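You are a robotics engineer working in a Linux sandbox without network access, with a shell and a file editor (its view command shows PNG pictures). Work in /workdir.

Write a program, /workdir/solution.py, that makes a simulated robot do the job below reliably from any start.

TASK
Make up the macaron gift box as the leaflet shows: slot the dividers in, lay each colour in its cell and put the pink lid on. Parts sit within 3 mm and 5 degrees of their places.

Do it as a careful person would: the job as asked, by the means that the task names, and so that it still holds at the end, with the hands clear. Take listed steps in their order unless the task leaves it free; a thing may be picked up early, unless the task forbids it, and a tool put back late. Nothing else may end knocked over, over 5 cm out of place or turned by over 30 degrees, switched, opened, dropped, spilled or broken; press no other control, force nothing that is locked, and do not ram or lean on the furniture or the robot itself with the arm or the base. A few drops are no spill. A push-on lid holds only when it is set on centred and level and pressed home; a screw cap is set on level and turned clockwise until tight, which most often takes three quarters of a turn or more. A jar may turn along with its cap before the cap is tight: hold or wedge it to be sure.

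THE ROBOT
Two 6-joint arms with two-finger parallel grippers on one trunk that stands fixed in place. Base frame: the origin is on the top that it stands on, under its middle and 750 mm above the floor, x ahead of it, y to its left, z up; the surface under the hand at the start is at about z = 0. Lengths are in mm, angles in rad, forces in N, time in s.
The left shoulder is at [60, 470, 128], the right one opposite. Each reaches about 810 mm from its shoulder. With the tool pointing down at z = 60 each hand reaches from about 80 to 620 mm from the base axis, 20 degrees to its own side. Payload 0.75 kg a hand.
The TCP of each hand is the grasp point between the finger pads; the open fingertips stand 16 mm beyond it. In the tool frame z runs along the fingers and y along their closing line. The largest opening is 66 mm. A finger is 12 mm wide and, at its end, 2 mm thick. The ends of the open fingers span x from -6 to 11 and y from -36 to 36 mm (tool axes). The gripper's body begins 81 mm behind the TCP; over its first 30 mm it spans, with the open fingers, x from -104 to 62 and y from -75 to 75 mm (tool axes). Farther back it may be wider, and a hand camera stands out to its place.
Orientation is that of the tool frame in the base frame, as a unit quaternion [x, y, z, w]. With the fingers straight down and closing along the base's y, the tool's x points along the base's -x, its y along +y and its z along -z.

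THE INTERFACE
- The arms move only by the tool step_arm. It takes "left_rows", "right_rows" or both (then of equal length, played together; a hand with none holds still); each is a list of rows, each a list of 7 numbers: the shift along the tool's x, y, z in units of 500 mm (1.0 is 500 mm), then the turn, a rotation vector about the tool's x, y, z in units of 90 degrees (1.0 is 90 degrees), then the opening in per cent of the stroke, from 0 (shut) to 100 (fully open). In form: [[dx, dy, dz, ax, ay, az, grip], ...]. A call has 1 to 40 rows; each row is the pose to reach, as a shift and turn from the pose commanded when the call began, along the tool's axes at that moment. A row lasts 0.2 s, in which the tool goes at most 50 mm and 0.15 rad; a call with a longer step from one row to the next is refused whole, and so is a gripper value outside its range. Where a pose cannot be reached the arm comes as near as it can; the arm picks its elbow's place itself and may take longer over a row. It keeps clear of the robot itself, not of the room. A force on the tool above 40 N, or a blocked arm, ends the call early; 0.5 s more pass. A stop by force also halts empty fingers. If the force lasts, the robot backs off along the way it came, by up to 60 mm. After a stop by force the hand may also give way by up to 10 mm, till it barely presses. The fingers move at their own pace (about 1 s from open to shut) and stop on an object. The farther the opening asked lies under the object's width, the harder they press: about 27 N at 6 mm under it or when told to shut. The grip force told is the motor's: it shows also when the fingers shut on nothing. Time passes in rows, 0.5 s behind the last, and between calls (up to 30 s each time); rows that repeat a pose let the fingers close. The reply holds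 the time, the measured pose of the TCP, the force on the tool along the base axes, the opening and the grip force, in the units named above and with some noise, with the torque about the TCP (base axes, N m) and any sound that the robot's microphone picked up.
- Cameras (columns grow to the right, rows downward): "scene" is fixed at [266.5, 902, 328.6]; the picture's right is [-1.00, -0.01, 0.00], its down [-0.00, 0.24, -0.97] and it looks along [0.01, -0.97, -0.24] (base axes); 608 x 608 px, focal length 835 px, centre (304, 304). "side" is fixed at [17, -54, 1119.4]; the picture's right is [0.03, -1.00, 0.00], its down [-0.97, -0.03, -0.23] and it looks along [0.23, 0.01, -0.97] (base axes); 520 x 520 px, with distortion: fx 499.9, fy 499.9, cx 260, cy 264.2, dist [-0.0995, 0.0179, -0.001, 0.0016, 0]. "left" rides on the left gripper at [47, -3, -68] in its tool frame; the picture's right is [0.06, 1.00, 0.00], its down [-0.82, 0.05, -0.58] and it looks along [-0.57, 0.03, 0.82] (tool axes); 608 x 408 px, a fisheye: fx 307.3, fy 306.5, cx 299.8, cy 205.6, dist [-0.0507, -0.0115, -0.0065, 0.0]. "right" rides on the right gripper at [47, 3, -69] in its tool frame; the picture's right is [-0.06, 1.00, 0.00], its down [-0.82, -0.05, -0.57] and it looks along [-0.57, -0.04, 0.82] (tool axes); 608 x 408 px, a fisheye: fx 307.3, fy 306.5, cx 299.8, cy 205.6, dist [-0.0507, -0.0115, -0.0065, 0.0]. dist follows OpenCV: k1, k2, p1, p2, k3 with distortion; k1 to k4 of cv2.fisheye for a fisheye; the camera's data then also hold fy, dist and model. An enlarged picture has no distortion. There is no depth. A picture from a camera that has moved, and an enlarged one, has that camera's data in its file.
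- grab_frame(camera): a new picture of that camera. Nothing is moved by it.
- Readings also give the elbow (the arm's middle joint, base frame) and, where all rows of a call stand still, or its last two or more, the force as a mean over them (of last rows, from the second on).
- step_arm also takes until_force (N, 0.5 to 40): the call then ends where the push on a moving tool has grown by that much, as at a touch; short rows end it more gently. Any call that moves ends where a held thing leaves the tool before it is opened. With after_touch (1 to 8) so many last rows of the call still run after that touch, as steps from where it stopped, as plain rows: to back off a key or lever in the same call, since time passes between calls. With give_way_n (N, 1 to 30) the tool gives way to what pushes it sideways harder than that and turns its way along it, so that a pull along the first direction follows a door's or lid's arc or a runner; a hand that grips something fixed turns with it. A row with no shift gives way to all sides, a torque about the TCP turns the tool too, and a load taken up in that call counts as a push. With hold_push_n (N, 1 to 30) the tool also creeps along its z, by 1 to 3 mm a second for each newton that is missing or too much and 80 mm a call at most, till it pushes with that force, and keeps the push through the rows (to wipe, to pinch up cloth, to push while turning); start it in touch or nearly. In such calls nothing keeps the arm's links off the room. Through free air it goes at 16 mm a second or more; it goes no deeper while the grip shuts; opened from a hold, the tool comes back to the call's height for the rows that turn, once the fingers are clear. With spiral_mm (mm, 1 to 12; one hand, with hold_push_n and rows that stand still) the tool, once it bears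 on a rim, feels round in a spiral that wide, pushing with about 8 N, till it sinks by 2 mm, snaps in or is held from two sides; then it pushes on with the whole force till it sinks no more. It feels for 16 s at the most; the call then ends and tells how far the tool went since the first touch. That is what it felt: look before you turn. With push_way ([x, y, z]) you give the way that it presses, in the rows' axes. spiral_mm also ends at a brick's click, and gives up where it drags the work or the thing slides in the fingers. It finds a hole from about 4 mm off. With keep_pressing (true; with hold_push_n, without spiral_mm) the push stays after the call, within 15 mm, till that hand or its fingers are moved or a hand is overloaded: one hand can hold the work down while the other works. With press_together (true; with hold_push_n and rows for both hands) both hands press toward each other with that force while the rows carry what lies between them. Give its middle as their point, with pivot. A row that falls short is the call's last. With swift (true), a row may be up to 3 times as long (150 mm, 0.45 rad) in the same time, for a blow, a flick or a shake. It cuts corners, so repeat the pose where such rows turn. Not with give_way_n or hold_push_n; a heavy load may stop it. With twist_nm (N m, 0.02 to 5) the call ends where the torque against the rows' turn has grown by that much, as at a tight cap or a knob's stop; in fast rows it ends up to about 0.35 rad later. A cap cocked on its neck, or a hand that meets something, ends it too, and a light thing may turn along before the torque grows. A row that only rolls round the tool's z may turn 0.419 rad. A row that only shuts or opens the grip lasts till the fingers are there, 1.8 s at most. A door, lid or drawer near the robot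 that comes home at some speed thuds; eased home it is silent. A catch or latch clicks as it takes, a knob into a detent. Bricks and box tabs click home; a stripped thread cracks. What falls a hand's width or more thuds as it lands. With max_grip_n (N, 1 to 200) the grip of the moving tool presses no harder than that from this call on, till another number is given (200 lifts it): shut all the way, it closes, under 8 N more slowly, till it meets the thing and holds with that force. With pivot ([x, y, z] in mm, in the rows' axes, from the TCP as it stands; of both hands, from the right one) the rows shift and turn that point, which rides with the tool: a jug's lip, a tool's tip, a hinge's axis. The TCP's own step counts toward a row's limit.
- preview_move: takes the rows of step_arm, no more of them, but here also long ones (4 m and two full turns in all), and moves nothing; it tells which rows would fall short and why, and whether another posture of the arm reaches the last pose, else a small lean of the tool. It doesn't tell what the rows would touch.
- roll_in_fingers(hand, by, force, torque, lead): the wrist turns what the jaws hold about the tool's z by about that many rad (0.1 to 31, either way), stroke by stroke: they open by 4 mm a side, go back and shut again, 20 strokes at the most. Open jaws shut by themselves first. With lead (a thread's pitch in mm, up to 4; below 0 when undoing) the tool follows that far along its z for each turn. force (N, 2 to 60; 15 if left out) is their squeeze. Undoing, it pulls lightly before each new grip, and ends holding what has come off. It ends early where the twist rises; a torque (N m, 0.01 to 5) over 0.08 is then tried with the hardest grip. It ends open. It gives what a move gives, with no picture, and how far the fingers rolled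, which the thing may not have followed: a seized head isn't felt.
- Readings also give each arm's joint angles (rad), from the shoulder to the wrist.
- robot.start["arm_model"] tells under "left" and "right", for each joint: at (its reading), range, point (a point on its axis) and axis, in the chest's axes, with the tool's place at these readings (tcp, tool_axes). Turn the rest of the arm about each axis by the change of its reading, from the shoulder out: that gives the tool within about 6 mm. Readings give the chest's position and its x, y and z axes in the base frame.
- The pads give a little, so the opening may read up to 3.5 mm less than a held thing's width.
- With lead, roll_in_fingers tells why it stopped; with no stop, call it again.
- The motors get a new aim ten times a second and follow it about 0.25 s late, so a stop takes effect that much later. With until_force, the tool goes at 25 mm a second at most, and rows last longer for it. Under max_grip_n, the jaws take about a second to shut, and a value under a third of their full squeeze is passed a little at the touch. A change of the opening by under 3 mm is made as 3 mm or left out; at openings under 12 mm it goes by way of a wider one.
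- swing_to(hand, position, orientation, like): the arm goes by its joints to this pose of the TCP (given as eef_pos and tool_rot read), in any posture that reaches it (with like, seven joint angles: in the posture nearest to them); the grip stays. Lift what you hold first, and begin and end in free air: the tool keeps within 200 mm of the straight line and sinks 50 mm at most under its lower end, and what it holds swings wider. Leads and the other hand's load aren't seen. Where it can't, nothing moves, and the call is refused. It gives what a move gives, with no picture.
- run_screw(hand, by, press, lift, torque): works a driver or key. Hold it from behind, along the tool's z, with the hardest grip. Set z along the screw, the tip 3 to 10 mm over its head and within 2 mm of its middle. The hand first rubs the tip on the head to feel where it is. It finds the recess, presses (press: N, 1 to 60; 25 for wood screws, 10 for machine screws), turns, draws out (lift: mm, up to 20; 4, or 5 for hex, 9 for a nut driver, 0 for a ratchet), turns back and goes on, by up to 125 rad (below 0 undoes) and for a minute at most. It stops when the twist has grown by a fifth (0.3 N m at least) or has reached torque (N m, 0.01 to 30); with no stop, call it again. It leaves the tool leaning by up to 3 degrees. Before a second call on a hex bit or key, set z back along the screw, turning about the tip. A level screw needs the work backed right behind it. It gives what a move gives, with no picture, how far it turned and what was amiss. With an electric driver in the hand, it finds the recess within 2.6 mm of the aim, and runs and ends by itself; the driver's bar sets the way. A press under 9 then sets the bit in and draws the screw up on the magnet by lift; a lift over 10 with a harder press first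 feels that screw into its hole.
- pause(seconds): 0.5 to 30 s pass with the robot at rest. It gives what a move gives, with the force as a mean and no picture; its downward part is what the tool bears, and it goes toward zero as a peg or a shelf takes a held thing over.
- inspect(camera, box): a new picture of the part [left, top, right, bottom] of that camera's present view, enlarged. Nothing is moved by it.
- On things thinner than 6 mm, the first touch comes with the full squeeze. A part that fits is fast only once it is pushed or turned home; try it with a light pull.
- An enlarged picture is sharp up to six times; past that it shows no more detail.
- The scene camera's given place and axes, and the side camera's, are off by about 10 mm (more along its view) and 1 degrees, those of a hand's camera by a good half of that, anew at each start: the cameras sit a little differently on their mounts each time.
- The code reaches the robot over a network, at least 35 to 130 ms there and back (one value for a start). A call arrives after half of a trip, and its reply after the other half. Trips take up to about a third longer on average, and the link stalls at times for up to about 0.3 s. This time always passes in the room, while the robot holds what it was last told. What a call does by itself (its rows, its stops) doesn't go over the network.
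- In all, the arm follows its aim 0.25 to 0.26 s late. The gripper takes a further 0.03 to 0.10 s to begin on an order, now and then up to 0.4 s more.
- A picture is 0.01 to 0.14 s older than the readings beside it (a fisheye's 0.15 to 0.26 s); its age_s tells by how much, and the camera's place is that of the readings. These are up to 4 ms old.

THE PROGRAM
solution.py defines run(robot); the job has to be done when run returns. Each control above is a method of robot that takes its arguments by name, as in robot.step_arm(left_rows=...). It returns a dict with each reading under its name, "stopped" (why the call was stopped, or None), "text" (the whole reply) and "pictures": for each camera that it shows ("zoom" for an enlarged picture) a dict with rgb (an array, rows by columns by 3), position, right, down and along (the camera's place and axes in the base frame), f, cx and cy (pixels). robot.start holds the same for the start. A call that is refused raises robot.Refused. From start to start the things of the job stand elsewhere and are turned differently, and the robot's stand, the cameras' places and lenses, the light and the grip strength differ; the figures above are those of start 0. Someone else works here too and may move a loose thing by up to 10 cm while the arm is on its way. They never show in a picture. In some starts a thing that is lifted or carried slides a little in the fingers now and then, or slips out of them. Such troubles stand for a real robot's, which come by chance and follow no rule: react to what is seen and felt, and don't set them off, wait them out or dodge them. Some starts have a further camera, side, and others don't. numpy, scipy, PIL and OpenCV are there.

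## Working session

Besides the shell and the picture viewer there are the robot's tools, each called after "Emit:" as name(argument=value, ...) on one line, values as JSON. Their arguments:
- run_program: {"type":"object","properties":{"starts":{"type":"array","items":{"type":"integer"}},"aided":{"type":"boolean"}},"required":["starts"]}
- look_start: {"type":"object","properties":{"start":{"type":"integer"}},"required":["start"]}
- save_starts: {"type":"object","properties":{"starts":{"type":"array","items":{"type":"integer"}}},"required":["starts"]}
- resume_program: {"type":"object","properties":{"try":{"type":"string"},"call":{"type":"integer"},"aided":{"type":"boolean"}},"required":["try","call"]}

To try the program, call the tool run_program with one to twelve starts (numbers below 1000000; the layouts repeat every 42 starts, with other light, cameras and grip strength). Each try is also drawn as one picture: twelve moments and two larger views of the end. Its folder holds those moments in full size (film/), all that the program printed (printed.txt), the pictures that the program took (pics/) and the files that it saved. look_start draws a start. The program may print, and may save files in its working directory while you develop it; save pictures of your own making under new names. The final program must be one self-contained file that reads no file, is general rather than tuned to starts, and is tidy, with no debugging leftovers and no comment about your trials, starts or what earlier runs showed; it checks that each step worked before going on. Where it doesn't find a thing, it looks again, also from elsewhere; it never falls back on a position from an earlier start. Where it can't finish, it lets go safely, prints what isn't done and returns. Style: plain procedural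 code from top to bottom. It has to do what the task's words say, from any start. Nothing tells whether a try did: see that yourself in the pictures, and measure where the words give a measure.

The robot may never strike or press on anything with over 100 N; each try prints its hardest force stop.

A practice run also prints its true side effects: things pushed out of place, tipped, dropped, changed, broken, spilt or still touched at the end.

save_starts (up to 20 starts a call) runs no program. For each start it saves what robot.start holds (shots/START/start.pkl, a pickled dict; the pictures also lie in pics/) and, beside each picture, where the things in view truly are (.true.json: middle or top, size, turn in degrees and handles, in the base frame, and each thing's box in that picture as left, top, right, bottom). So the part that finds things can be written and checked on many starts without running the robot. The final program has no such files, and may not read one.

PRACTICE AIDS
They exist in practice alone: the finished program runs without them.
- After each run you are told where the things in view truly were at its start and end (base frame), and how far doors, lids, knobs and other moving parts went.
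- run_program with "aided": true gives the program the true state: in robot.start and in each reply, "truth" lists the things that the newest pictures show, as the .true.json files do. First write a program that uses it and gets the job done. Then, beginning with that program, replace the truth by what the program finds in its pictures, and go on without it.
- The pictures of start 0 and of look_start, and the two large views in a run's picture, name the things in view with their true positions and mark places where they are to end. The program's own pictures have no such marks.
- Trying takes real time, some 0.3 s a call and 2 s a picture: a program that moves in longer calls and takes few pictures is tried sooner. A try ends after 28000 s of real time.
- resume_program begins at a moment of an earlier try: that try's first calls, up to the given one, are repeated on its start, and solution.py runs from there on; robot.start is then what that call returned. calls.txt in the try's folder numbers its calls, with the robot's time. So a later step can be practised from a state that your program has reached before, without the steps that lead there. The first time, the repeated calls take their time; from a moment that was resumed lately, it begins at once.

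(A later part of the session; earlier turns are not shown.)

```bash
cd /workdir; mkdir -p tmp; cat > tmp/summ.py <<'E'
import pickle,json,glob,os,sys
import numpy as np
for i in range(42):
    if not os.path.exists(f'shots/{i}'): continue
    s=pickle.load(open(f'shots/{i}/start.pkl','rb'))
    th={}
    for f in glob.glob(f'shots/{i}/pics/*.true.json'):
        for t in json.load(open(f))['things']:
            th[(t['name'],tuple(t['centre']))]=t
    print('---',i,list(s['pictures'].keys()),s['left_eef_pos'],s['right_eef_pos'],'scene',s['pictures']['scene']['position'], s['arm_model']['left']['point'][0], s['chest position'])
    mac=[]
    for k,t in sorted(th.items()):
        if 'macaron' in t['name']: mac.append(t['name'].split()[0]); ms=t['size']; continue
        print('   ',t['name'],t['centre'],t['size'],t['yaw'],t['foot_top_z'])
    print('   ',mac,ms)
E
python3 tmp/summ.py
```

```text
--- 0 ['scene', 'right', 'left', 'side'] [307.9, 172.8, 229.6] [346.1, -57.4, 207.7] scene [266.5 902.  328.6] [60.0, 470.0, -48.0] [-0.0, 0.0, 128.0]
    gift box [252.0, -35.0, 13.0] [212.0, 112.0, 26.0] 130.0 [0.0, 26.0]
    gift box lid [478.0, -359.0, 26.0] [212.0, 112.0, 53.0] 115.0 [0.0, 53.0]
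    long divider [288.0, -325.0, 20.0] [197.0, 2.0, 23.0] -86.0 [8.0, 31.0]
    short divider [192.0, -332.0, 20.0] [97.0, 2.0, 23.0] -86.0 [8.0, 31.0]
    short divider [224.0, -330.0, 20.0] [97.0, 2.0, 23.0] -86.0 [8.0, 31.0]
    short divider [256.0, -327.0, 20.0] [97.0, 2.0, 23.0] -86.0 [8.0, 31.0]
    square tray [297.0, 273.0, 6.0] [236.0, 236.0, 11.0] -67.0 [0.0, 11.0]
    ['beige', 'beige', 'black', 'blue', 'blue', 'orange', 'orange', 'red', 'red'] [40.0, 40.0, 26.0]
--- 1 ['scene', 'right', 'left', 'side'] [302.2, 184.2, 278.6] [322.6, -140.6, 208.9] scene [143.4 802.5 504.9] [60.0, 470.0, -48.0] [0.1, -0.1, 128.0]
    gift box [445.0, -43.0, 13.0] [212.0, 112.0, 26.0] 111.0 [0.0, 26.0]
    gift box lid [450.0, -351.0, 26.0] [212.0, 112.0, 53.0] -80.0 [0.0, 53.0]
    long divider [316.0, -350.0, 20.0] [197.0, 2.0, 23.0] -80.0 [8.0, 31.0]
    short divider [221.0, -367.0, 20.0] [97.0, 2.0, 23.0] -80.0 [8.0, 31.0]
    short divider [253.0, -362.0, 20.0] [97.0, 2.0, 23.0] -80.0 [8.0, 31.0]
    short divider [284.0, -356.0, 20.0] [97.0, 2.0, 23.0] -80.0 [8.0, 31.0]
    square tray [303.0, 245.0, 6.0] [236.0, 236.0, 11.0] -95.0 [0.0, 11.0]
    ['beige', 'beige', 'black', 'blue', 'blue', 'orange', 'orange', 'red', 'red'] [40.0, 40.0, 26.0]
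--- 2 ['scene', 'right', 'left', 'side'] [358.1, 214.4, 209.8] [341.7, -80.6, 207.8] scene [574.9 831.1 420.1] [60.0, 470.0, -48.0] [-0.0, -0.0, 128.1]
    gift box [344.0, -16.0, 13.0] [212.0, 112.0, 26.0] 180.0 [0.0, 26.0]
    gift box lid [479.0, -381.0, 26.0] [212.0, 112.0, 53.0] -108.0 [0.0, 53.0]
    long divider [315.0, -219.0, 20.0] [197.0, 2.0, 23.0] -67.0 [8.0, 31.0]
    short divider [227.0, -256.0, 20.0] [97.0, 2.0, 23.0] -67.0 [8.0, 31.0]
    short divider [256.0, -243.0, 20.0] [97.0, 2.0, 23.0] -67.0 [8.0, 31.0]
    short divider [286.0, -231.0, 20.0] [97.0, 2.0, 23.0] -67.0 [8.0, 31.0]
    square tray [279.0, 275.0, 6.0] [236.0, 236.0, 11.0] -76.0 [0.0, 11.0]
    ['beige', 'beige', 'black', 'blue', 'blue', 'orange', 'orange', 'red', 'red'] [40.0, 40.0, 26.0]
--- 3 ['scene', 'right', 'left', 'side'] [373.8, 186.2, 208.8] [275.1, -82.5, 255.0] scene [155.4 821.5 432.8] [60.0, 470.0, -48.0] [-0.2, 0.1, 127.9]
    gift box [332.0, -12.0, 13.0] [212.0, 112.0, 26.0] -162.0 [0.0, 26.0]
    gift box lid [524.0, -379.0, 26.0] [212.0, 112.0, 53.0] 161.0 [0.0, 53.0]
    long divider [363.0, -288.0, 20.0] [197.0, 2.0, 23.0] -96.0 [8.0, 31.0]
    short divider [267.0, -278.0, 20.0] [97.0, 2.0, 23.0] -96.0 [8.0, 31.0]
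    short divider [299.0, -281.0, 20.0] [97.0, 2.0, 23.0] -96.0 [8.0, 31.0]
    short divider [331.0, -285.0, 20.0] [97.0, 2.0, 23.0] -96.0 [8.0, 31.0]
    square tray [349.0, 223.0, 6.0] [236.0, 236.0, 11.0] -85.0 [0.0, 11.0]
    ['beige', 'beige', 'black', 'blue', 'blue', 'orange', 'orange', 'red', 'red'] [40.0, 40.0, 26.0]
--- 4 ['scene', 'right', 'left', 'side'] [383.9, 253.8, 234.1] [394.9, -471.7, 227.6] scene [-771.3  670.4  659.9] [60.0, 470.0, -48.0] [0.2, -0.0, 127.8]
    gift box [266.0, -76.0, 13.0] [212.0, 112.0, 26.0] 4.0 [0.0, 26.0]
    gift box lid [433.0, -368.0, 26.0] [212.0, 112.0, 53.0] -108.0 [0.0, 53.0]
    long divider [195.0, -304.0, 20.0] [197.0, 2.0, 23.0] -123.0 [8.0, 31.0]
    short divider [114.0, -252.0, 20.0] [97.0, 2.0, 23.0] -123.0 [8.0, 31.0]
    short divider [141.0, -269.0, 20.0] [97.0, 2.0, 23.0] -123.0 [8.0, 31.0]
    short divider [168.0, -287.0, 20.0] [97.0, 2.0, 23.0] -123.0 [8.0, 31.0]
    square tray [188.0, 229.0, 6.0] [236.0, 236.0, 11.0] -95.0 [0.0, 11.0]
    ['beige', 'beige', 'black', 'blue', 'blue', 'orange', 'orange', 'red', 'red'] [40.0, 40.0, 26.0]
--- 5 ['scene', 'right', 'left', 'side'] [308.3, 283.8, 337.0] [285.3, -29.9, 207.8] scene [ 69.  873.8 419.1] [60.0, 470.0, -48.0] [0.0, 0.2, 127.9]
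    divider rack [184.0, -256.0, 8.0] [130.0, 124.0, 16.0] -110.0 [0.0, 16.0]
    gift box [303.0, -23.0, 13.0] [212.0, 112.0, 26.0] 87.0 [0.0, 26.0]
    gift box lid [396.0, -314.0, 26.0] [212.0, 112.0, 53.0] 101.0 [0.0, 53.0]
    long divider [230.0, -272.0, 20.0] [197.0, 2.0, 23.0] -110.0 [8.0, 31.0]
    short divider [139.0, -240.0, 20.0] [97.0, 2.0, 23.0] -110.0 [8.0, 31.0]
    short divider [169.0, -251.0, 20.0] [97.0, 2.0, 23.0] -110.0 [8.0, 31.0]
    short divider [199.0, -261.0, 20.0] [97.0, 2.0, 23.0] -110.0 [8.0, 31.0]
    square tray [336.0, 300.0, 6.0] [236.0, 236.0, 11.0] -64.0 [0.0, 11.0]
    ['beige', 'beige', 'blue', 'blue', 'orange', 'orange', 'red', 'red'] [40.0, 40.0, 26.0]
--- 6 ['scene', 'right', 'left', 'side'] [298.7, 189.6, 274.2] [329.4, -123.3, 208.8] scene [-351.   609.5  496.3] [60.0, 470.0, -48.0] [0.2, 0.1, 127.8]
    divider rack [235.0, -223.0, 8.0] [130.0, 124.0, 16.0] -89.0 [0.0, 16.0]
    gift box [395.0, -51.0, 13.0] [212.0, 112.0, 26.0] -90.0 [0.0, 26.0]
    gift box lid [488.0, -355.0, 26.0] [212.0, 112.0, 53.0] -101.0 [0.0, 53.0]
    long divider [283.0, -223.0, 20.0] [197.0, 2.0, 23.0] -89.0 [8.0, 31.0]
    short divider [187.0, -224.0, 20.0] [97.0, 2.0, 23.0] -89.0 [8.0, 31.0]
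    short divider [219.0, -223.0, 20.0] [97.0, 2.0, 23.0] -89.0 [8.0, 31.0]
    short divider [251.0, -223.0, 20.0] [97.0, 2.0, 23.0] -89.0 [8.0, 31.0]
    ['beige', 'beige', 'black', 'blue', 'blue', 'orange', 'orange', 'red', 'red'] [40.0, 40.0, 26.0]
--- 7 ['scene', 'right', 'left', 'side'] [347.3, 60.6, 207.8] [375.7, -241.4, 209.7] scene [ 93.6 801.2 399.2] [60.0, 470.0, -48.0] [0.2, -0.0, 127.9]
    divider rack [277.0, -352.0, 8.0] [130.0, 124.0, 16.0] -70.0 [0.0, 16.0]
    gift box [208.0, -128.0, 13.0] [212.0, 112.0, 26.0] -16.0 [0.0, 26.0]
    gift box lid [537.0, -359.0, 26.0] [212.0, 112.0, 53.0] 142.0 [0.0, 53.0]
    long divider [322.0, -335.0, 20.0] [197.0, 2.0, 23.0] -70.0 [8.0, 31.0]
    short divider [232.0, -369.0, 20.0] [97.0, 2.0, 23.0] -70.0 [8.0, 31.0]
    short divider [262.0, -358.0, 20.0] [97.0, 2.0, 23.0] -70.0 [8.0, 31.0]
    short divider [292.0, -347.0, 20.0] [97.0, 2.0, 23.0] -70.0 [8.0, 31.0]
    square tray [396.0, 158.0, 6.0] [236.0, 236.0, 11.0] -81.0 [0.0, 11.0]
    ['beige', 'beige', 'blue', 'blue', 'orange', 'orange', 'red', 'red'] [40.0, 40.0, 26.0]
--- 8 ['scene', 'right', 'left', 'side'] [328.4, 259.0, 231.0] [346.1, -62.5, 207.6] scene [-232.6 1475.7  795.1] [60.0, 470.0, -48.0] [-0.2, 0.1, 128.0]
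    gift box [238.0, -14.0, 13.0] [212.0, 112.0, 26.0] 168.0 [0.0, 26.0]
    gift box lid [438.0, -275.0, 26.0] [212.0, 112.0, 53.0] -93.0 [0.0, 53.0]
    long divider [247.0, -261.0, 20.0] [197.0, 2.0, 23.0] -75.0 [8.0, 31.0]
    short divider [154.0, -286.0, 20.0] [97.0, 2.0, 23.0] -75.0 [8.0, 31.0]
    short divider [185.0, -278.0, 20.0] [97.0, 2.0, 23.0] -75.0 [8.0, 31.0]
    short divider [216.0, -269.0, 20.0] [97.0, 2.0, 23.0] -75.0 [8.0, 31.0]
    square tray [398.0, 293.0, 6.0] [236.0, 236.0, 11.0] -88.0 [0.0, 11.0]
    ['beige', 'beige', 'black', 'blue', 'blue', 'orange', 'orange', 'red', 'red'] [40.0, 40.0, 26.0]
--- 9 ['scene', 'right', 'left', 'side'] [333.6, 252.8, 261.8] [345.6, -61.9, 207.9] scene [169.  788.8 383.7] [60.0, 470.0, -48.0] [-0.0, 0.1, 128.0]
    gift box [168.0, -48.0, 13.0] [212.0, 112.0, 26.0] 94.0 [0.0, 26.0]
    gift box lid [408.0, -180.0, 26.0] [212.0, 112.0, 53.0] -95.0 [0.0, 53.0]
    long divider [243.0, -294.0, 20.0] [197.0, 2.0, 23.0] -109.0 [8.0, 31.0]
    short divider [152.0, -263.0, 20.0] [97.0, 2.0, 23.0] -109.0 [8.0, 31.0]
    short divider [182.0, -273.0, 20.0] [97.0, 2.0, 23.0] -109.0 [8.0, 31.0]
    short divider [213.0, -284.0, 20.0] [97.0, 2.0, 23.0] -109.0 [8.0, 31.0]
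    square tray [254.0, 247.0, 6.0] [236.0, 236.0, 11.0] -73.0 [0.0, 11.0]
    ['beige', 'beige', 'black', 'blue', 'blue', 'orange', 'orange', 'red', 'red'] [40.0, 40.0, 26.0]
--- 10 ['scene', 'right', 'left', 'side'] [311.1, 280.9, 278.9] [349.0, -38.5, 207.2] scene [173.6 905.1 416.4] [60.0, 470.0, -48.0] [-0.1, 0.1, 127.8]
    gift box [183.0, -11.0, 13.0] [212.0, 112.0, 26.0] -43.0 [0.0, 26.0]
    gift box lid [519.0, -309.0, 26.0] [212.0, 112.0, 53.0] -95.0 [0.0, 53.0]
    long divider [277.0, -256.0, 20.0] [197.0, 2.0, 23.0] -94.0 [8.0, 31.0]
    short divider [181.0, -249.0, 20.0] [97.0, 2.0, 23.0] -94.0 [8.0, 31.0]
    short divider [213.0, -251.0, 20.0] [97.0, 2.0, 23.0] -94.0 [8.0, 31.0]
    short divider [245.0, -254.0, 20.0] [97.0, 2.0, 23.0] -94.0 [8.0, 31.0]
    square tray [270.0, 267.0, 6.0] [236.0, 236.0, 11.0] -91.0 [0.0, 11.0]
    ['beige', 'beige', 'black', 'blue', 'blue', 'orange', 'orange', 'red', 'red'] [40.0, 40.0, 26.0]
--- 11 ['scene', 'right', 'left', 'side'] [374.1, 278.1, 235.2] [275.0, -83.6, 257.6] scene [-395.   592.8  514.7] [60.0, 470.0, -48.0] [-0.1, -0.0, 128.0]
    gift box [321.0, -34.0, 13.0] [212.0, 112.0, 26.0] 19.0 [0.0, 26.0]
    gift box lid [438.0, -293.0, 26.0] [212.0, 112.0, 53.0] -158.0 [0.0, 53.0]
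    long divider [226.0, -303.0, 20.0] [197.0, 2.0, 23.0] -108.0 [8.0, 31.0]
    short divider [135.0, -273.0, 20.0] [97.0, 2.0, 23.0] -108.0 [8.0, 31.0]
    short divider [166.0, -283.0, 20.0] [97.0, 2.0, 23.0] -108.0 [8.0, 31.0]
    short divider [196.0, -293.0, 20.0] [97.0, 2.0, 23.0] -108.0 [8.0, 31.0]
    square tray [276.0, 240.0, 6.0] [236.0, 236.0, 11.0] -108.0 [0.0, 11.0]
    ['beige', 'beige', 'black', 'blue', 'blue', 'orange', 'orange', 'red', 'red'] [40.0, 40.0, 26.0]
--- 12 ['scene', 'right', 'left', 'side'] [321.4, 268.4, 281.9] [283.6, -40.9, 237.1] scene [-303.  1037.5  596.6] [60.0, 470.0, -48.0] [-0.1, 0.1, 128.2]
    divider rack [255.0, -184.0, 8.0] [130.0, 124.0, 16.0] -93.0 [0.0, 16.0]
    gift box [386.0, 36.0, 13.0] [212.0, 112.0, 26.0] -15.0 [0.0, 26.0]
    gift box lid [454.0, -247.0, 26.0] [212.0, 112.0, 53.0] -78.0 [0.0, 53.0]
    long divider [303.0, -187.0, 20.0] [197.0, 2.0, 23.0] -93.0 [8.0, 31.0]
    short divider [207.0, -182.0, 20.0] [97.0, 2.0, 23.0] -93.0 [8.0, 31.0]
    short divider [239.0, -183.0, 20.0] [97.0, 2.0, 23.0] -93.0 [8.0, 31.0]
    short divider [271.0, -185.0, 20.0] [97.0, 2.0, 23.0] -93.0 [8.0, 31.0]
    square tray [375.0, 275.0, 6.0] [236.0, 236.0, 11.0] -81.0 [0.0, 11.0]
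    ['beige', 'beige', 'blue', 'blue', 'orange', 'orange', 'red', 'red'] [40.0, 40.0, 26.0]
--- 13 ['scene', 'right', 'left', 'side'] [372.4, 371.8, 240.6] [345.4, -63.2, 207.9] scene [874.1 730.3 583.8] [60.0, 470.0, -48.0] [0.1, 0.0, 127.9]
    gift box [368.0, 40.0, 13.0] [212.0, 112.0, 26.0] -89.0 [0.0, 26.0]
    gift box lid [583.0, -325.0, 26.0] [212.0, 112.0, 53.0] -114.0 [0.0, 53.0]
    long divider [338.0, -281.0, 20.0] [197.0, 2.0, 23.0] -102.0 [8.0, 31.0]
    short divider [244.0, -261.0, 20.0] [97.0, 2.0, 23.0] -102.0 [8.0, 31.0]
    short divider [275.0, -267.0, 20.0] [97.0, 2.0, 23.0] -102.0 [8.0, 31.0]
    short divider [307.0, -274.0, 20.0] [97.0, 2.0, 23.0] -102.0 [8.0, 31.0]
    square tray [369.0, 318.0, 6.0] [236.0, 236.0, 11.0] -93.0 [0.0, 11.0]
    ['beige', 'beige', 'black', 'blue', 'blue', 'orange', 'orange', 'red', 'red'] [40.0, 40.0, 26.0]
--- 14 ['scene', 'right', 'left', 'side'] [281.5, 215.3, 308.0] [281.1, -56.5, 233.8] scene [-424.6 1956.1  768. ] [60.0, 470.0, -48.0] [-0.1, 0.0, 127.9]
    divider rack [253.0, -306.0, 8.0] [130.0, 124.0, 16.0] -69.0 [0.0, 16.0]
    gift box [261.0, -14.0, 13.0] [212.0, 112.0, 26.0] 143.0 [0.0, 26.0]
    gift box lid [424.0, -307.0, 26.0] [212.0, 112.0, 53.0] -89.0 [0.0, 53.0]
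    long divider [298.0, -289.0, 20.0] [197.0, 2.0, 23.0] -69.0 [8.0, 31.0]
    short divider [208.0, -323.0, 20.0] [97.0, 2.0, 23.0] -69.0 [8.0, 31.0]
    short divider [238.0, -311.0, 20.0] [97.0, 2.0, 23.0] -69.0 [8.0, 31.0]
    short divider [268.0, -300.0, 20.0] [97.0, 2.0, 23.0] -69.0 [8.0, 31.0]
    square tray [340.0, 278.0, 6.0] [236.0, 236.0, 11.0] -80.0 [0.0, 11.0]
    ['beige', 'beige', 'blue', 'blue', 'orange', 'orange', 'red', 'red'] [40.0, 40.0, 26.0]
--- 15 ['scene', 'right', 'left', 'side'] [338.0, 246.0, 246.9] [338.7, -97.3, 208.5] scene [654.5 815.7 348.7] [60.0, 470.0, -48.0] [-0.0, -0.1, 128.1]
    gift box [283.0, -2.0, 13.0] [212.0, 112.0, 26.0] -70.0 [0.0, 26.0]
    gift box lid [485.0, -420.0, 26.0] [212.0, 112.0, 53.0] -75.0 [0.0, 53.0]
    long divider [266.0, -369.0, 20.0] [197.0, 2.0, 23.0] -102.0 [8.0, 31.0]
    short divider [173.0, -349.0, 20.0] [97.0, 2.0, 23.0] -102.0 [8.0, 31.0]
    short divider [204.0, -355.0, 20.0] [97.0, 2.0, 23.0] -102.0 [8.0, 31.0]
    short divider [235.0, -362.0, 20.0] [97.0, 2.0, 23.0] -102.0 [8.0, 31.0]
    square tray [367.0, 262.0, 6.0] [236.0, 236.0, 11.0] -95.0 [0.0, 11.0]
    ['beige', 'beige', 'black', 'blue', 'blue', 'orange', 'orange', 'red', 'red'] [40.0, 40.0, 26.0]
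--- 16 ['scene', 'right', 'left', 'side'] [333.5, 114.7, 246.3] [335.3, -105.7, 208.5] scene [-264.1  566.8  452.8] [60.0, 470.0, -48.0] [0.0, 0.1, 127.9]
    divider rack [275.0, -307.0, 8.0] [130.0, 124.0, 16.0] -107.0 [0.0, 16.0]
    gift box [238.0, -98.0, 13.0] [212.0, 112.0, 26.0] -32.0 [0.0, 26.0]
    gift box lid [456.0, -250.0, 26.0] [212.0, 112.0, 53.0] -81.0 [0.0, 53.0]
    long divider [321.0, -321.0, 20.0] [197.0, 2.0, 23.0] -107.0 [8.0, 31.0]
    short divider [229.0, -293.0, 20.0] [97.0, 2.0, 23.0] -107.0 [8.0, 31.0]
    short divider [259.0, -303.0, 20.0] [97.0, 2.0, 23.0] -107.0 [8.0, 31.0]
    short divider [290.0, -312.0, 20.0] [97.0, 2.0, 23.0] -107.0 [8.0, 31.0]
    square tray [239.0, 217.0, 6.0] [236.0, 236.0, 11.0] -76.0 [0.0, 11.0]
    ['beige', 'beige', 'blue', 'blue', 'orange', 'orange', 'red', 'red'] [40.0, 40.0, 26.0]
--- 17 ['scene', 'right', 'left', 'side'] [333.0, 359.2, 246.1] [347.9, -48.3, 228.4] scene [-278.1 1157.2  485.5] [60.0, 470.0, -48.0] [0.2, 0.0, 127.9]
    gift box [201.0, 6.0, 13.0] [212.0, 112.0, 26.0] -34.0 [0.0, 26.0]
    gift box lid [365.0, -290.0, 26.0] [212.0, 112.0, 53.0] 104.0 [0.0, 53.0]
    long divider [225.0, -282.0, 20.0] [197.0, 2.0, 23.0] -95.0 [8.0, 31.0]
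    short divider [130.0, -273.0, 20.0] [97.0, 2.0, 23.0] -95.0 [8.0, 31.0]
    short divider [161.0, -276.0, 20.0] [97.0, 2.0, 23.0] -95.0 [8.0, 31.0]
    short divider [193.0, -279.0, 20.0] [97.0, 2.0, 23.0] -95.0 [8.0, 31.0]
    square tray [317.0, 314.0, 6.0] [236.0, 236.0, 11.0] -107.0 [0.0, 11.0]
    ['beige', 'beige', 'black', 'blue', 'blue', 'orange', 'orange', 'red', 'red'] [40.0, 40.0, 26.0]
--- 18 ['scene', 'right', 'left', 'side'] [336.1, 249.0, 209.8] [277.5, -76.8, 267.3] scene [-119.1 1130.7  513.8] [60.0, 470.0, -48.0] [0.0, -0.0, 127.9]
    gift box [210.0, -51.0, 13.0] [212.0, 112.0, 26.0] 163.0 [0.0, 26.0]
    gift box lid [318.0, -336.0, 26.0] [212.0, 112.0, 53.0] 88.0 [0.0, 53.0]
    long divider [159.0, -241.0, 20.0] [197.0, 2.0, 23.0] -64.0 [8.0, 31.0]
    short divider [73.0, -282.0, 20.0] [97.0, 2.0, 23.0] -64.0 [8.0, 31.0]
    short divider [102.0, -268.0, 20.0] [97.0, 2.0, 23.0] -64.0 [8.0, 31.0]
    short divider [130.0, -255.0, 20.0] [97.0, 2.0, 23.0] -64.0 [8.0, 31.0]
    square tray [342.0, 244.0, 6.0] [236.0, 236.0, 11.0] -111.0 [0.0, 11.0]
    ['beige', 'beige', 'black', 'blue', 'blue', 'orange', 'orange', 'red', 'red'] [40.0, 40.0, 26.0]
--- 19 ['scene', 'right', 'left', 'side'] [326.3, 262.0, 275.7] [277.6, -72.8, 251.0] scene [759.  733.1 534.4] [60.0, 470.0, -48.0] [-0.2, -0.0, 128.0]
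    gift box [327.0, -10.0, 13.0] [212.0, 112.0, 26.0] -165.0 [0.0, 26.0]
    gift box lid [498.0, -289.0, 26.0] [212.0, 112.0, 53.0] 2.0 [0.0, 53.0]
    long divider [295.0, -232.0, 20.0] [197.0, 2.0, 23.0] -63.0 [8.0, 31.0]
    short divider [210.0, -276.0, 20.0] [97.0, 2.0, 23.0] -63.0 [8.0, 31.0]
    short divider [238.0, -261.0, 20.0] [97.0, 2.0, 23.0] -63.0 [8.0, 31.0]
    short divider [267.0, -247.0, 20.0] [97.0, 2.0, 23.0] -63.0 [8.0, 31.0]
    square tray [207.0, 270.0, 6.0] [236.0, 236.0, 11.0] -77.0 [0.0, 11.0]
    ['beige', 'beige', 'black', 'blue', 'blue', 'orange', 'orange', 'red', 'red'] [40.0, 40.0, 26.0]
--- 20 ['scene', 'right', 'left', 'side'] [371.9, 188.5, 209.3] [347.7, -51.8, 207.1] scene [301.5 893.1 329.6] [60.0, 470.0, -48.0] [-0.1, 0.1, 127.8]
    gift box [284.0, -54.0, 13.0] [212.0, 112.0, 26.0] -169.0 [0.0, 26.0]
    gift box lid [438.0, -308.0, 26.0] [212.0, 112.0, 53.0] -82.0 [0.0, 53.0]
    long divider [255.0, -305.0, 20.0] [197.0, 2.0, 23.0] -93.0 [8.0, 31.0]
    short divider [159.0, -299.0, 20.0] [97.0, 2.0, 23.0] -93.0 [8.0, 31.0]
    short divider [191.0, -301.0, 20.0] [97.0, 2.0, 23.0] -93.0 [8.0, 31.0]
    short divider [223.0, -303.0, 20.0] [97.0, 2.0, 23.0] -93.0 [8.0, 31.0]
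    square tray [243.0, 262.0, 6.0] [236.0, 236.0, 11.0] -102.0 [0.0, 11.0]
    ['beige', 'beige', 'black', 'blue', 'blue', 'orange', 'orange', 'red', 'red'] [40.0, 40.0, 26.0]
--- 21 ['scene', 'right', 'left', 'side'] [355.8, 218.6, 209.3] [280.3, -63.6, 249.4] scene [623.4 905.3 365.8] [60.0, 470.0, -48.0] [-0.1, -0.1, 128.0]
    gift box [320.0, -66.0, 13.0] [212.0, 112.0, 26.0] -115.0 [0.0, 26.0]
    gift box lid [555.0, -395.0, 26.0] [212.0, 112.0, 53.0] -38.0 [0.0, 53.0]
    long divider [317.0, -327.0, 20.0] [197.0, 2.0, 23.0] -75.0 [8.0, 31.0]
    short divider [224.0, -353.0, 20.0] [97.0, 2.0, 23.0] -75.0 [8.0, 31.0]
    short divider [255.0, -344.0, 20.0] [97.0, 2.0, 23.0] -75.0 [8.0, 31.0]
    short divider [286.0, -336.0, 20.0] [97.0, 2.0, 23.0] -75.0 [8.0, 31.0]
    square tray [374.0, 283.0, 6.0] [236.0, 236.0, 11.0] -116.0 [0.0, 11.0]
    ['beige', 'beige', 'black', 'blue', 'blue', 'orange', 'orange', 'red', 'red'] [40.0, 40.0, 26.0]
--- 22 ['scene', 'right', 'left', 'side'] [360.4, 319.3, 282.1] [287.1, -20.6, 258.2] scene [672.8 707.8 362.9] [60.0, 470.0, -48.0] [-0.0, 0.0, 128.1]
    gift box [350.0, -1.0, 13.0] [212.0, 112.0, 26.0] -33.0 [0.0, 26.0]
    gift box lid [336.0, -321.0, 26.0] [212.0, 112.0, 53.0] -88.0 [0.0, 53.0]
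    long divider [180.0, -214.0, 20.0] [197.0, 2.0, 23.0] -82.0 [8.0, 31.0]
    short divider [84.0, -227.0, 20.0] [97.0, 2.0, 23.0] -82.0 [8.0, 31.0]
    short divider [116.0, -223.0, 20.0] [97.0, 2.0, 23.0] -82.0 [8.0, 31.0]
    short divider [148.0, -218.0, 20.0] [97.0, 2.0, 23.0] -82.0 [8.0, 31.0]
    square tray [345.0, 269.0, 6.0] [236.0, 236.0, 11.0] -83.0 [0.0, 11.0]
    ['beige', 'beige', 'black', 'blue', 'blue', 'orange', 'orange', 'red', 'red'] [40.0, 40.0, 26.0]
--- 23 ['scene', 'right', 'left', 'side'] [355.9, 218.8, 230.4] [338.5, -92.1, 208.0] scene [706.4 709.2 364.2] [60.0, 470.0, -48.0] [0.0, 0.1, 127.9]
    gift box [279.0, -40.0, 13.0] [212.0, 112.0, 26.0] -98.0 [0.0, 26.0]
    gift box lid [390.0, -310.0, 26.0] [212.0, 112.0, 53.0] -84.0 [0.0, 53.0]
    long divider [231.0, -304.0, 20.0] [197.0, 2.0, 23.0] -119.0 [8.0, 31.0]
    short divider [147.0, -257.0, 20.0] [97.0, 2.0, 23.0] -119.0 [8.0, 31.0]
    short divider [175.0, -273.0, 20.0] [97.0, 2.0, 23.0] -119.0 [8.0, 31.0]
    short divider [203.0, -288.0, 20.0] [97.0, 2.0, 23.0] -119.0 [8.0, 31.0]
    square tray [237.0, 251.0, 6.0] [236.0, 236.0, 11.0] -79.0 [0.0, 11.0]
    ['beige', 'beige', 'black', 'blue', 'blue', 'orange', 'orange', 'red', 'red'] [40.0, 40.0, 26.0]
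--- 24 ['scene', 'right', 'left', 'side'] [304.4, 181.0, 276.7] [274.9, -84.6, 254.7] scene [726.8 717.7 428.7] [60.0, 470.0, -48.0] [-0.0, -0.2, 128.1]
    gift box [307.0, -62.0, 13.0] [212.0, 112.0, 26.0] 88.0 [0.0, 26.0]
    gift box lid [461.0, -415.0, 26.0] [212.0, 112.0, 53.0] -99.0 [0.0, 53.0]
    long divider [251.0, -288.0, 20.0] [197.0, 2.0, 23.0] -98.0 [8.0, 31.0]
    short divider [156.0, -274.0, 20.0] [97.0, 2.0, 23.0] -98.0 [8.0, 31.0]
    short divider [188.0, -279.0, 20.0] [97.0, 2.0, 23.0] -98.0 [8.0, 31.0]
    short divider [220.0, -283.0, 20.0] [97.0, 2.0, 23.0] -98.0 [8.0, 31.0]
    square tray [297.0, 248.0, 6.0] [236.0, 236.0, 11.0] -71.0 [0.0, 11.0]
    ['beige', 'beige', 'black', 'blue', 'blue', 'orange', 'orange', 'red', 'red'] [40.0, 40.0, 26.0]
--- 25 ['scene', 'right', 'left', 'side'] [312.7, 164.6, 238.1] [338.8, -93.4, 207.9] scene [-563.4  491.   355.1] [60.0, 470.0, -48.0] [0.0, -0.1, 128.0]
    gift box [345.0, -72.0, 13.0] [212.0, 112.0, 26.0] 87.0 [0.0, 26.0]
    gift box lid [400.0, -446.0, 26.0] [212.0, 112.0, 53.0] -155.0 [0.0, 53.0]
    long divider [217.0, -284.0, 20.0] [197.0, 2.0, 23.0] -70.0 [8.0, 31.0]
    short divider [126.0, -317.0, 20.0] [97.0, 2.0, 23.0] -70.0 [8.0, 31.0]
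    short divider [156.0, -306.0, 20.0] [97.0, 2.0, 23.0] -70.0 [8.0, 31.0]
    short divider [186.0, -295.0, 20.0] [97.0, 2.0, 23.0] -70.0 [8.0, 31.0]
    square tray [322.0, 251.0, 6.0] [236.0, 236.0, 11.0] -110.0 [0.0, 11.0]
    ['beige', 'beige', 'black', 'blue', 'blue', 'orange', 'orange', 'red', 'red'] [40.0, 40.0, 26.0]
--- 26 ['scene', 'right', 'left', 'side'] [318.2, 154.0, 284.5] [328.1, -126.1, 208.7] scene [-46.9 833.1 444.1] [60.0, 470.0, -48.0] [-0.0, -0.0, 128.0]
    divider rack [261.0, -341.0, 8.0] [130.0, 124.0, 16.0] -108.0 [0.0, 16.0]
    gift box [388.0, -100.0, 13.0] [212.0, 112.0, 26.0] 67.0 [0.0, 26.0]
    gift box lid [530.0, -377.0, 26.0] [212.0, 112.0, 53.0] -102.0 [0.0, 53.0]
    long divider [307.0, -356.0, 20.0] [197.0, 2.0, 23.0] -108.0 [8.0, 31.0]
    short divider [215.0, -326.0, 20.0] [97.0, 2.0, 23.0] -108.0 [8.0, 31.0]
    short divider [246.0, -336.0, 20.0] [97.0, 2.0, 23.0] -108.0 [8.0, 31.0]
    short divider [276.0, -346.0, 20.0] [97.0, 2.0, 23.0] -108.0 [8.0, 31.0]
    square tray [388.0, 266.0, 6.0] [236.0, 236.0, 11.0] -110.0 [0.0, 11.0]
    ['beige', 'beige', 'blue', 'blue', 'orange', 'orange', 'red', 'red'] [40.0, 40.0, 26.0]
--- 27 ['scene', 'right', 'left', 'side'] [306.9, 176.3, 246.6] [344.7, -67.4, 207.6] scene [545.  847.2 390. ] [60.0, 470.0, -48.0] [0.3, -0.0, 128.2]
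    gift box [265.0, -41.0, 13.0] [212.0, 112.0, 26.0] 136.0 [0.0, 26.0]
    gift box lid [476.0, -399.0, 26.0] [212.0, 112.0, 53.0] 138.0 [0.0, 53.0]
    leaflet [556.0, 13.0, 133.0] [420.0, 193.0, 265.0] -88.0 [0.0, 265.0]
    long divider [211.0, -276.0, 20.0] [197.0, 2.0, 23.0] -56.0 [8.0, 31.0]
    short divider [131.0, -330.0, 20.0] [97.0, 2.0, 23.0] -56.0 [8.0, 31.0]
    short divider [157.0, -312.0, 20.0] [97.0, 2.0, 23.0] -56.0 [8.0, 31.0]
    short divider [184.0, -294.0, 20.0] [97.0, 2.0, 23.0] -56.0 [8.0, 31.0]
    ['beige', 'beige', 'black', 'blue', 'blue', 'orange', 'orange', 'red', 'red'] [40.0, 40.0, 26.0]
--- 28 ['scene', 'right', 'left', 'side'] [303.5, 346.5, 296.3] [394.9, -469.8, 202.4] scene [ -97.7 1137.4  644. ] [60.0, 470.0, -48.0] [0.1, 0.1, 128.0]
    gift box [391.0, 72.0, 13.0] [212.0, 112.0, 26.0] -1.0 [0.0, 26.0]
    gift box lid [557.0, -364.0, 26.0] [212.0, 112.0, 53.0] 173.0 [0.0, 53.0]
    long divider [386.0, -159.0, 20.0] [197.0, 2.0, 23.0] -114.0 [8.0, 31.0]
    short divider [299.0, -120.0, 20.0] [97.0, 2.0, 23.0] -114.0 [8.0, 31.0]
    short divider [328.0, -133.0, 20.0] [97.0, 2.0, 23.0] -114.0 [8.0, 31.0]
    short divider [357.0, -146.0, 20.0] [97.0, 2.0, 23.0] -114.0 [8.0, 31.0]
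    square tray [280.0, 309.0, 6.0] [236.0, 236.0, 11.0] -101.0 [0.0, 11.0]
    ['beige', 'beige', 'black', 'blue', 'blue', 'orange', 'orange', 'red', 'red'] [40.0, 40.0, 26.0]
--- 29 ['scene', 'right', 'left', 'side'] [328.3, 130.1, 254.9] [312.0, -164.7, 231.4] scene [-273.   569.8  306.5] [60.0, 470.0, -48.0] [-0.1, -0.1, 128.1]
    divider rack [264.0, -327.0, 8.0] [130.0, 124.0, 16.0] -101.0 [0.0, 16.0]
    gift box [227.0, -93.0, 13.0] [212.0, 112.0, 26.0] 93.0 [0.0, 26.0]
    gift box lid [455.0, -236.0, 26.0] [212.0, 112.0, 53.0] 111.0 [0.0, 53.0]
    long divider [311.0, -336.0, 20.0] [197.0, 2.0, 23.0] -101.0 [8.0, 31.0]
    short divider [217.0, -318.0, 20.0] [97.0, 2.0, 23.0] -101.0 [8.0, 31.0]
    short divider [249.0, -324.0, 20.0] [97.0, 2.0, 23.0] -101.0 [8.0, 31.0]
    short divider [280.0, -330.0, 20.0] [97.0, 2.0, 23.0] -101.0 [8.0, 31.0]
    square tray [249.0, 205.0, 6.0] [236.0, 236.0, 11.0] -54.0 [0.0, 11.0]
    ['beige', 'beige', 'blue', 'blue', 'orange', 'orange', 'red', 'red'] [40.0, 40.0, 26.0]
--- 30 ['scene', 'right', 'left', 'side'] [379.7, 172.9, 209.5] [334.6, -108.1, 209.0] scene [ 925.8 -363.3  526.9] [60.0, 470.0, -48.0] [0.1, 0.0, 128.0]
    gift box [252.0, -70.0, 13.0] [212.0, 112.0, 26.0] -179.0 [0.0, 26.0]
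    gift box lid [332.0, -263.0, 26.0] [212.0, 112.0, 53.0] -110.0 [0.0, 53.0]
    long divider [178.0, -258.0, 20.0] [197.0, 2.0, 23.0] -111.0 [8.0, 31.0]
    short divider [88.0, -224.0, 20.0] [97.0, 2.0, 23.0] -111.0 [8.0, 31.0]
    short divider [118.0, -235.0, 20.0] [97.0, 2.0, 23.0] -111.0 [8.0, 31.0]
    short divider [148.0, -247.0, 20.0] [97.0, 2.0, 23.0] -111.0 [8.0, 31.0]
    square tray [300.0, 215.0, 6.0] [236.0, 236.0, 11.0] -101.0 [0.0, 11.0]
    ['beige', 'beige', 'black', 'blue', 'blue', 'orange', 'orange', 'red', 'red'] [40.0, 40.0, 26.0]
--- 31 ['scene', 'right', 'left', 'side'] [309.8, 170.9, 272.4] [341.7, -83.8, 207.9] scene [ -8.9 851.  380.7] [60.0, 470.0, -48.0] [-0.0, -0.1, 128.0]
    divider rack [325.0, -285.0, 8.0] [130.0, 124.0, 16.0] -98.0 [0.0, 16.0]
    gift box [201.0, -68.0, 13.0] [212.0, 112.0, 26.0] 127.0 [0.0, 26.0]
    gift box lid [562.0, -283.0, 26.0] [212.0, 112.0, 53.0] -114.0 [0.0, 53.0]
    long divider [373.0, -292.0, 20.0] [197.0, 2.0, 23.0] -98.0 [8.0, 31.0]
    short divider [278.0, -278.0, 20.0] [97.0, 2.0, 23.0] -98.0 [8.0, 31.0]
    short divider [310.0, -283.0, 20.0] [97.0, 2.0, 23.0] -98.0 [8.0, 31.0]
    short divider [341.0, -287.0, 20.0] [97.0, 2.0, 23.0] -98.0 [8.0, 31.0]
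    square tray [333.0, 224.0, 6.0] [236.0, 236.0, 11.0] -98.0 [0.0, 11.0]
    ['beige', 'beige', 'blue', 'blue', 'orange', 'orange', 'red', 'red'] [40.0, 40.0, 26.0]
```

```bash
cd /workdir; cat > tmp/mont.py <<'E'
import pickle,sys,cv2,numpy as np
cam=sys.argv[1]; ids=[int(a) for a in sys.argv[4:]]; cols=int(sys.argv[3])
ims=[]
for i in ids:
    s=pickle.load(open(f'shots/{i}/start.pkl','rb'))
    im=s['pictures'][cam]['rgb'][:,:,::-1].copy()
    cv2.putText(im,str(i),(5,25),0,0.9,(0,255,255),2)
    ims.append(im)
h=max(i.shape[0] for i in ims); w=max(i.shape[1] for i in ims)
ims=[cv2.copyMakeBorder(i,0,h-i.shape[0],0,w-i.shape[1],0) for i in ims]
while len(ims)%cols: ims.append(ims[0]*0)
cv2.imwrite(sys.argv[2],np.vstack([np.hstack(ims[r:r+cols]) for r in range(0,len(ims),cols)]))
E
python3 tmp/mont.py side tmp/m1.png 4 1 2 3 4 5 6 7 8 9 10 11 12; python3 tmp/mont.py scene tmp/m2.png 4 1 2 3 4 5 6 7 8 9 10 11 12; python3 tmp/mont.py right tmp/m3.png 3 1 2 3 4 5 6 7 8 9 10 11 12
```

```text
(no output)
```

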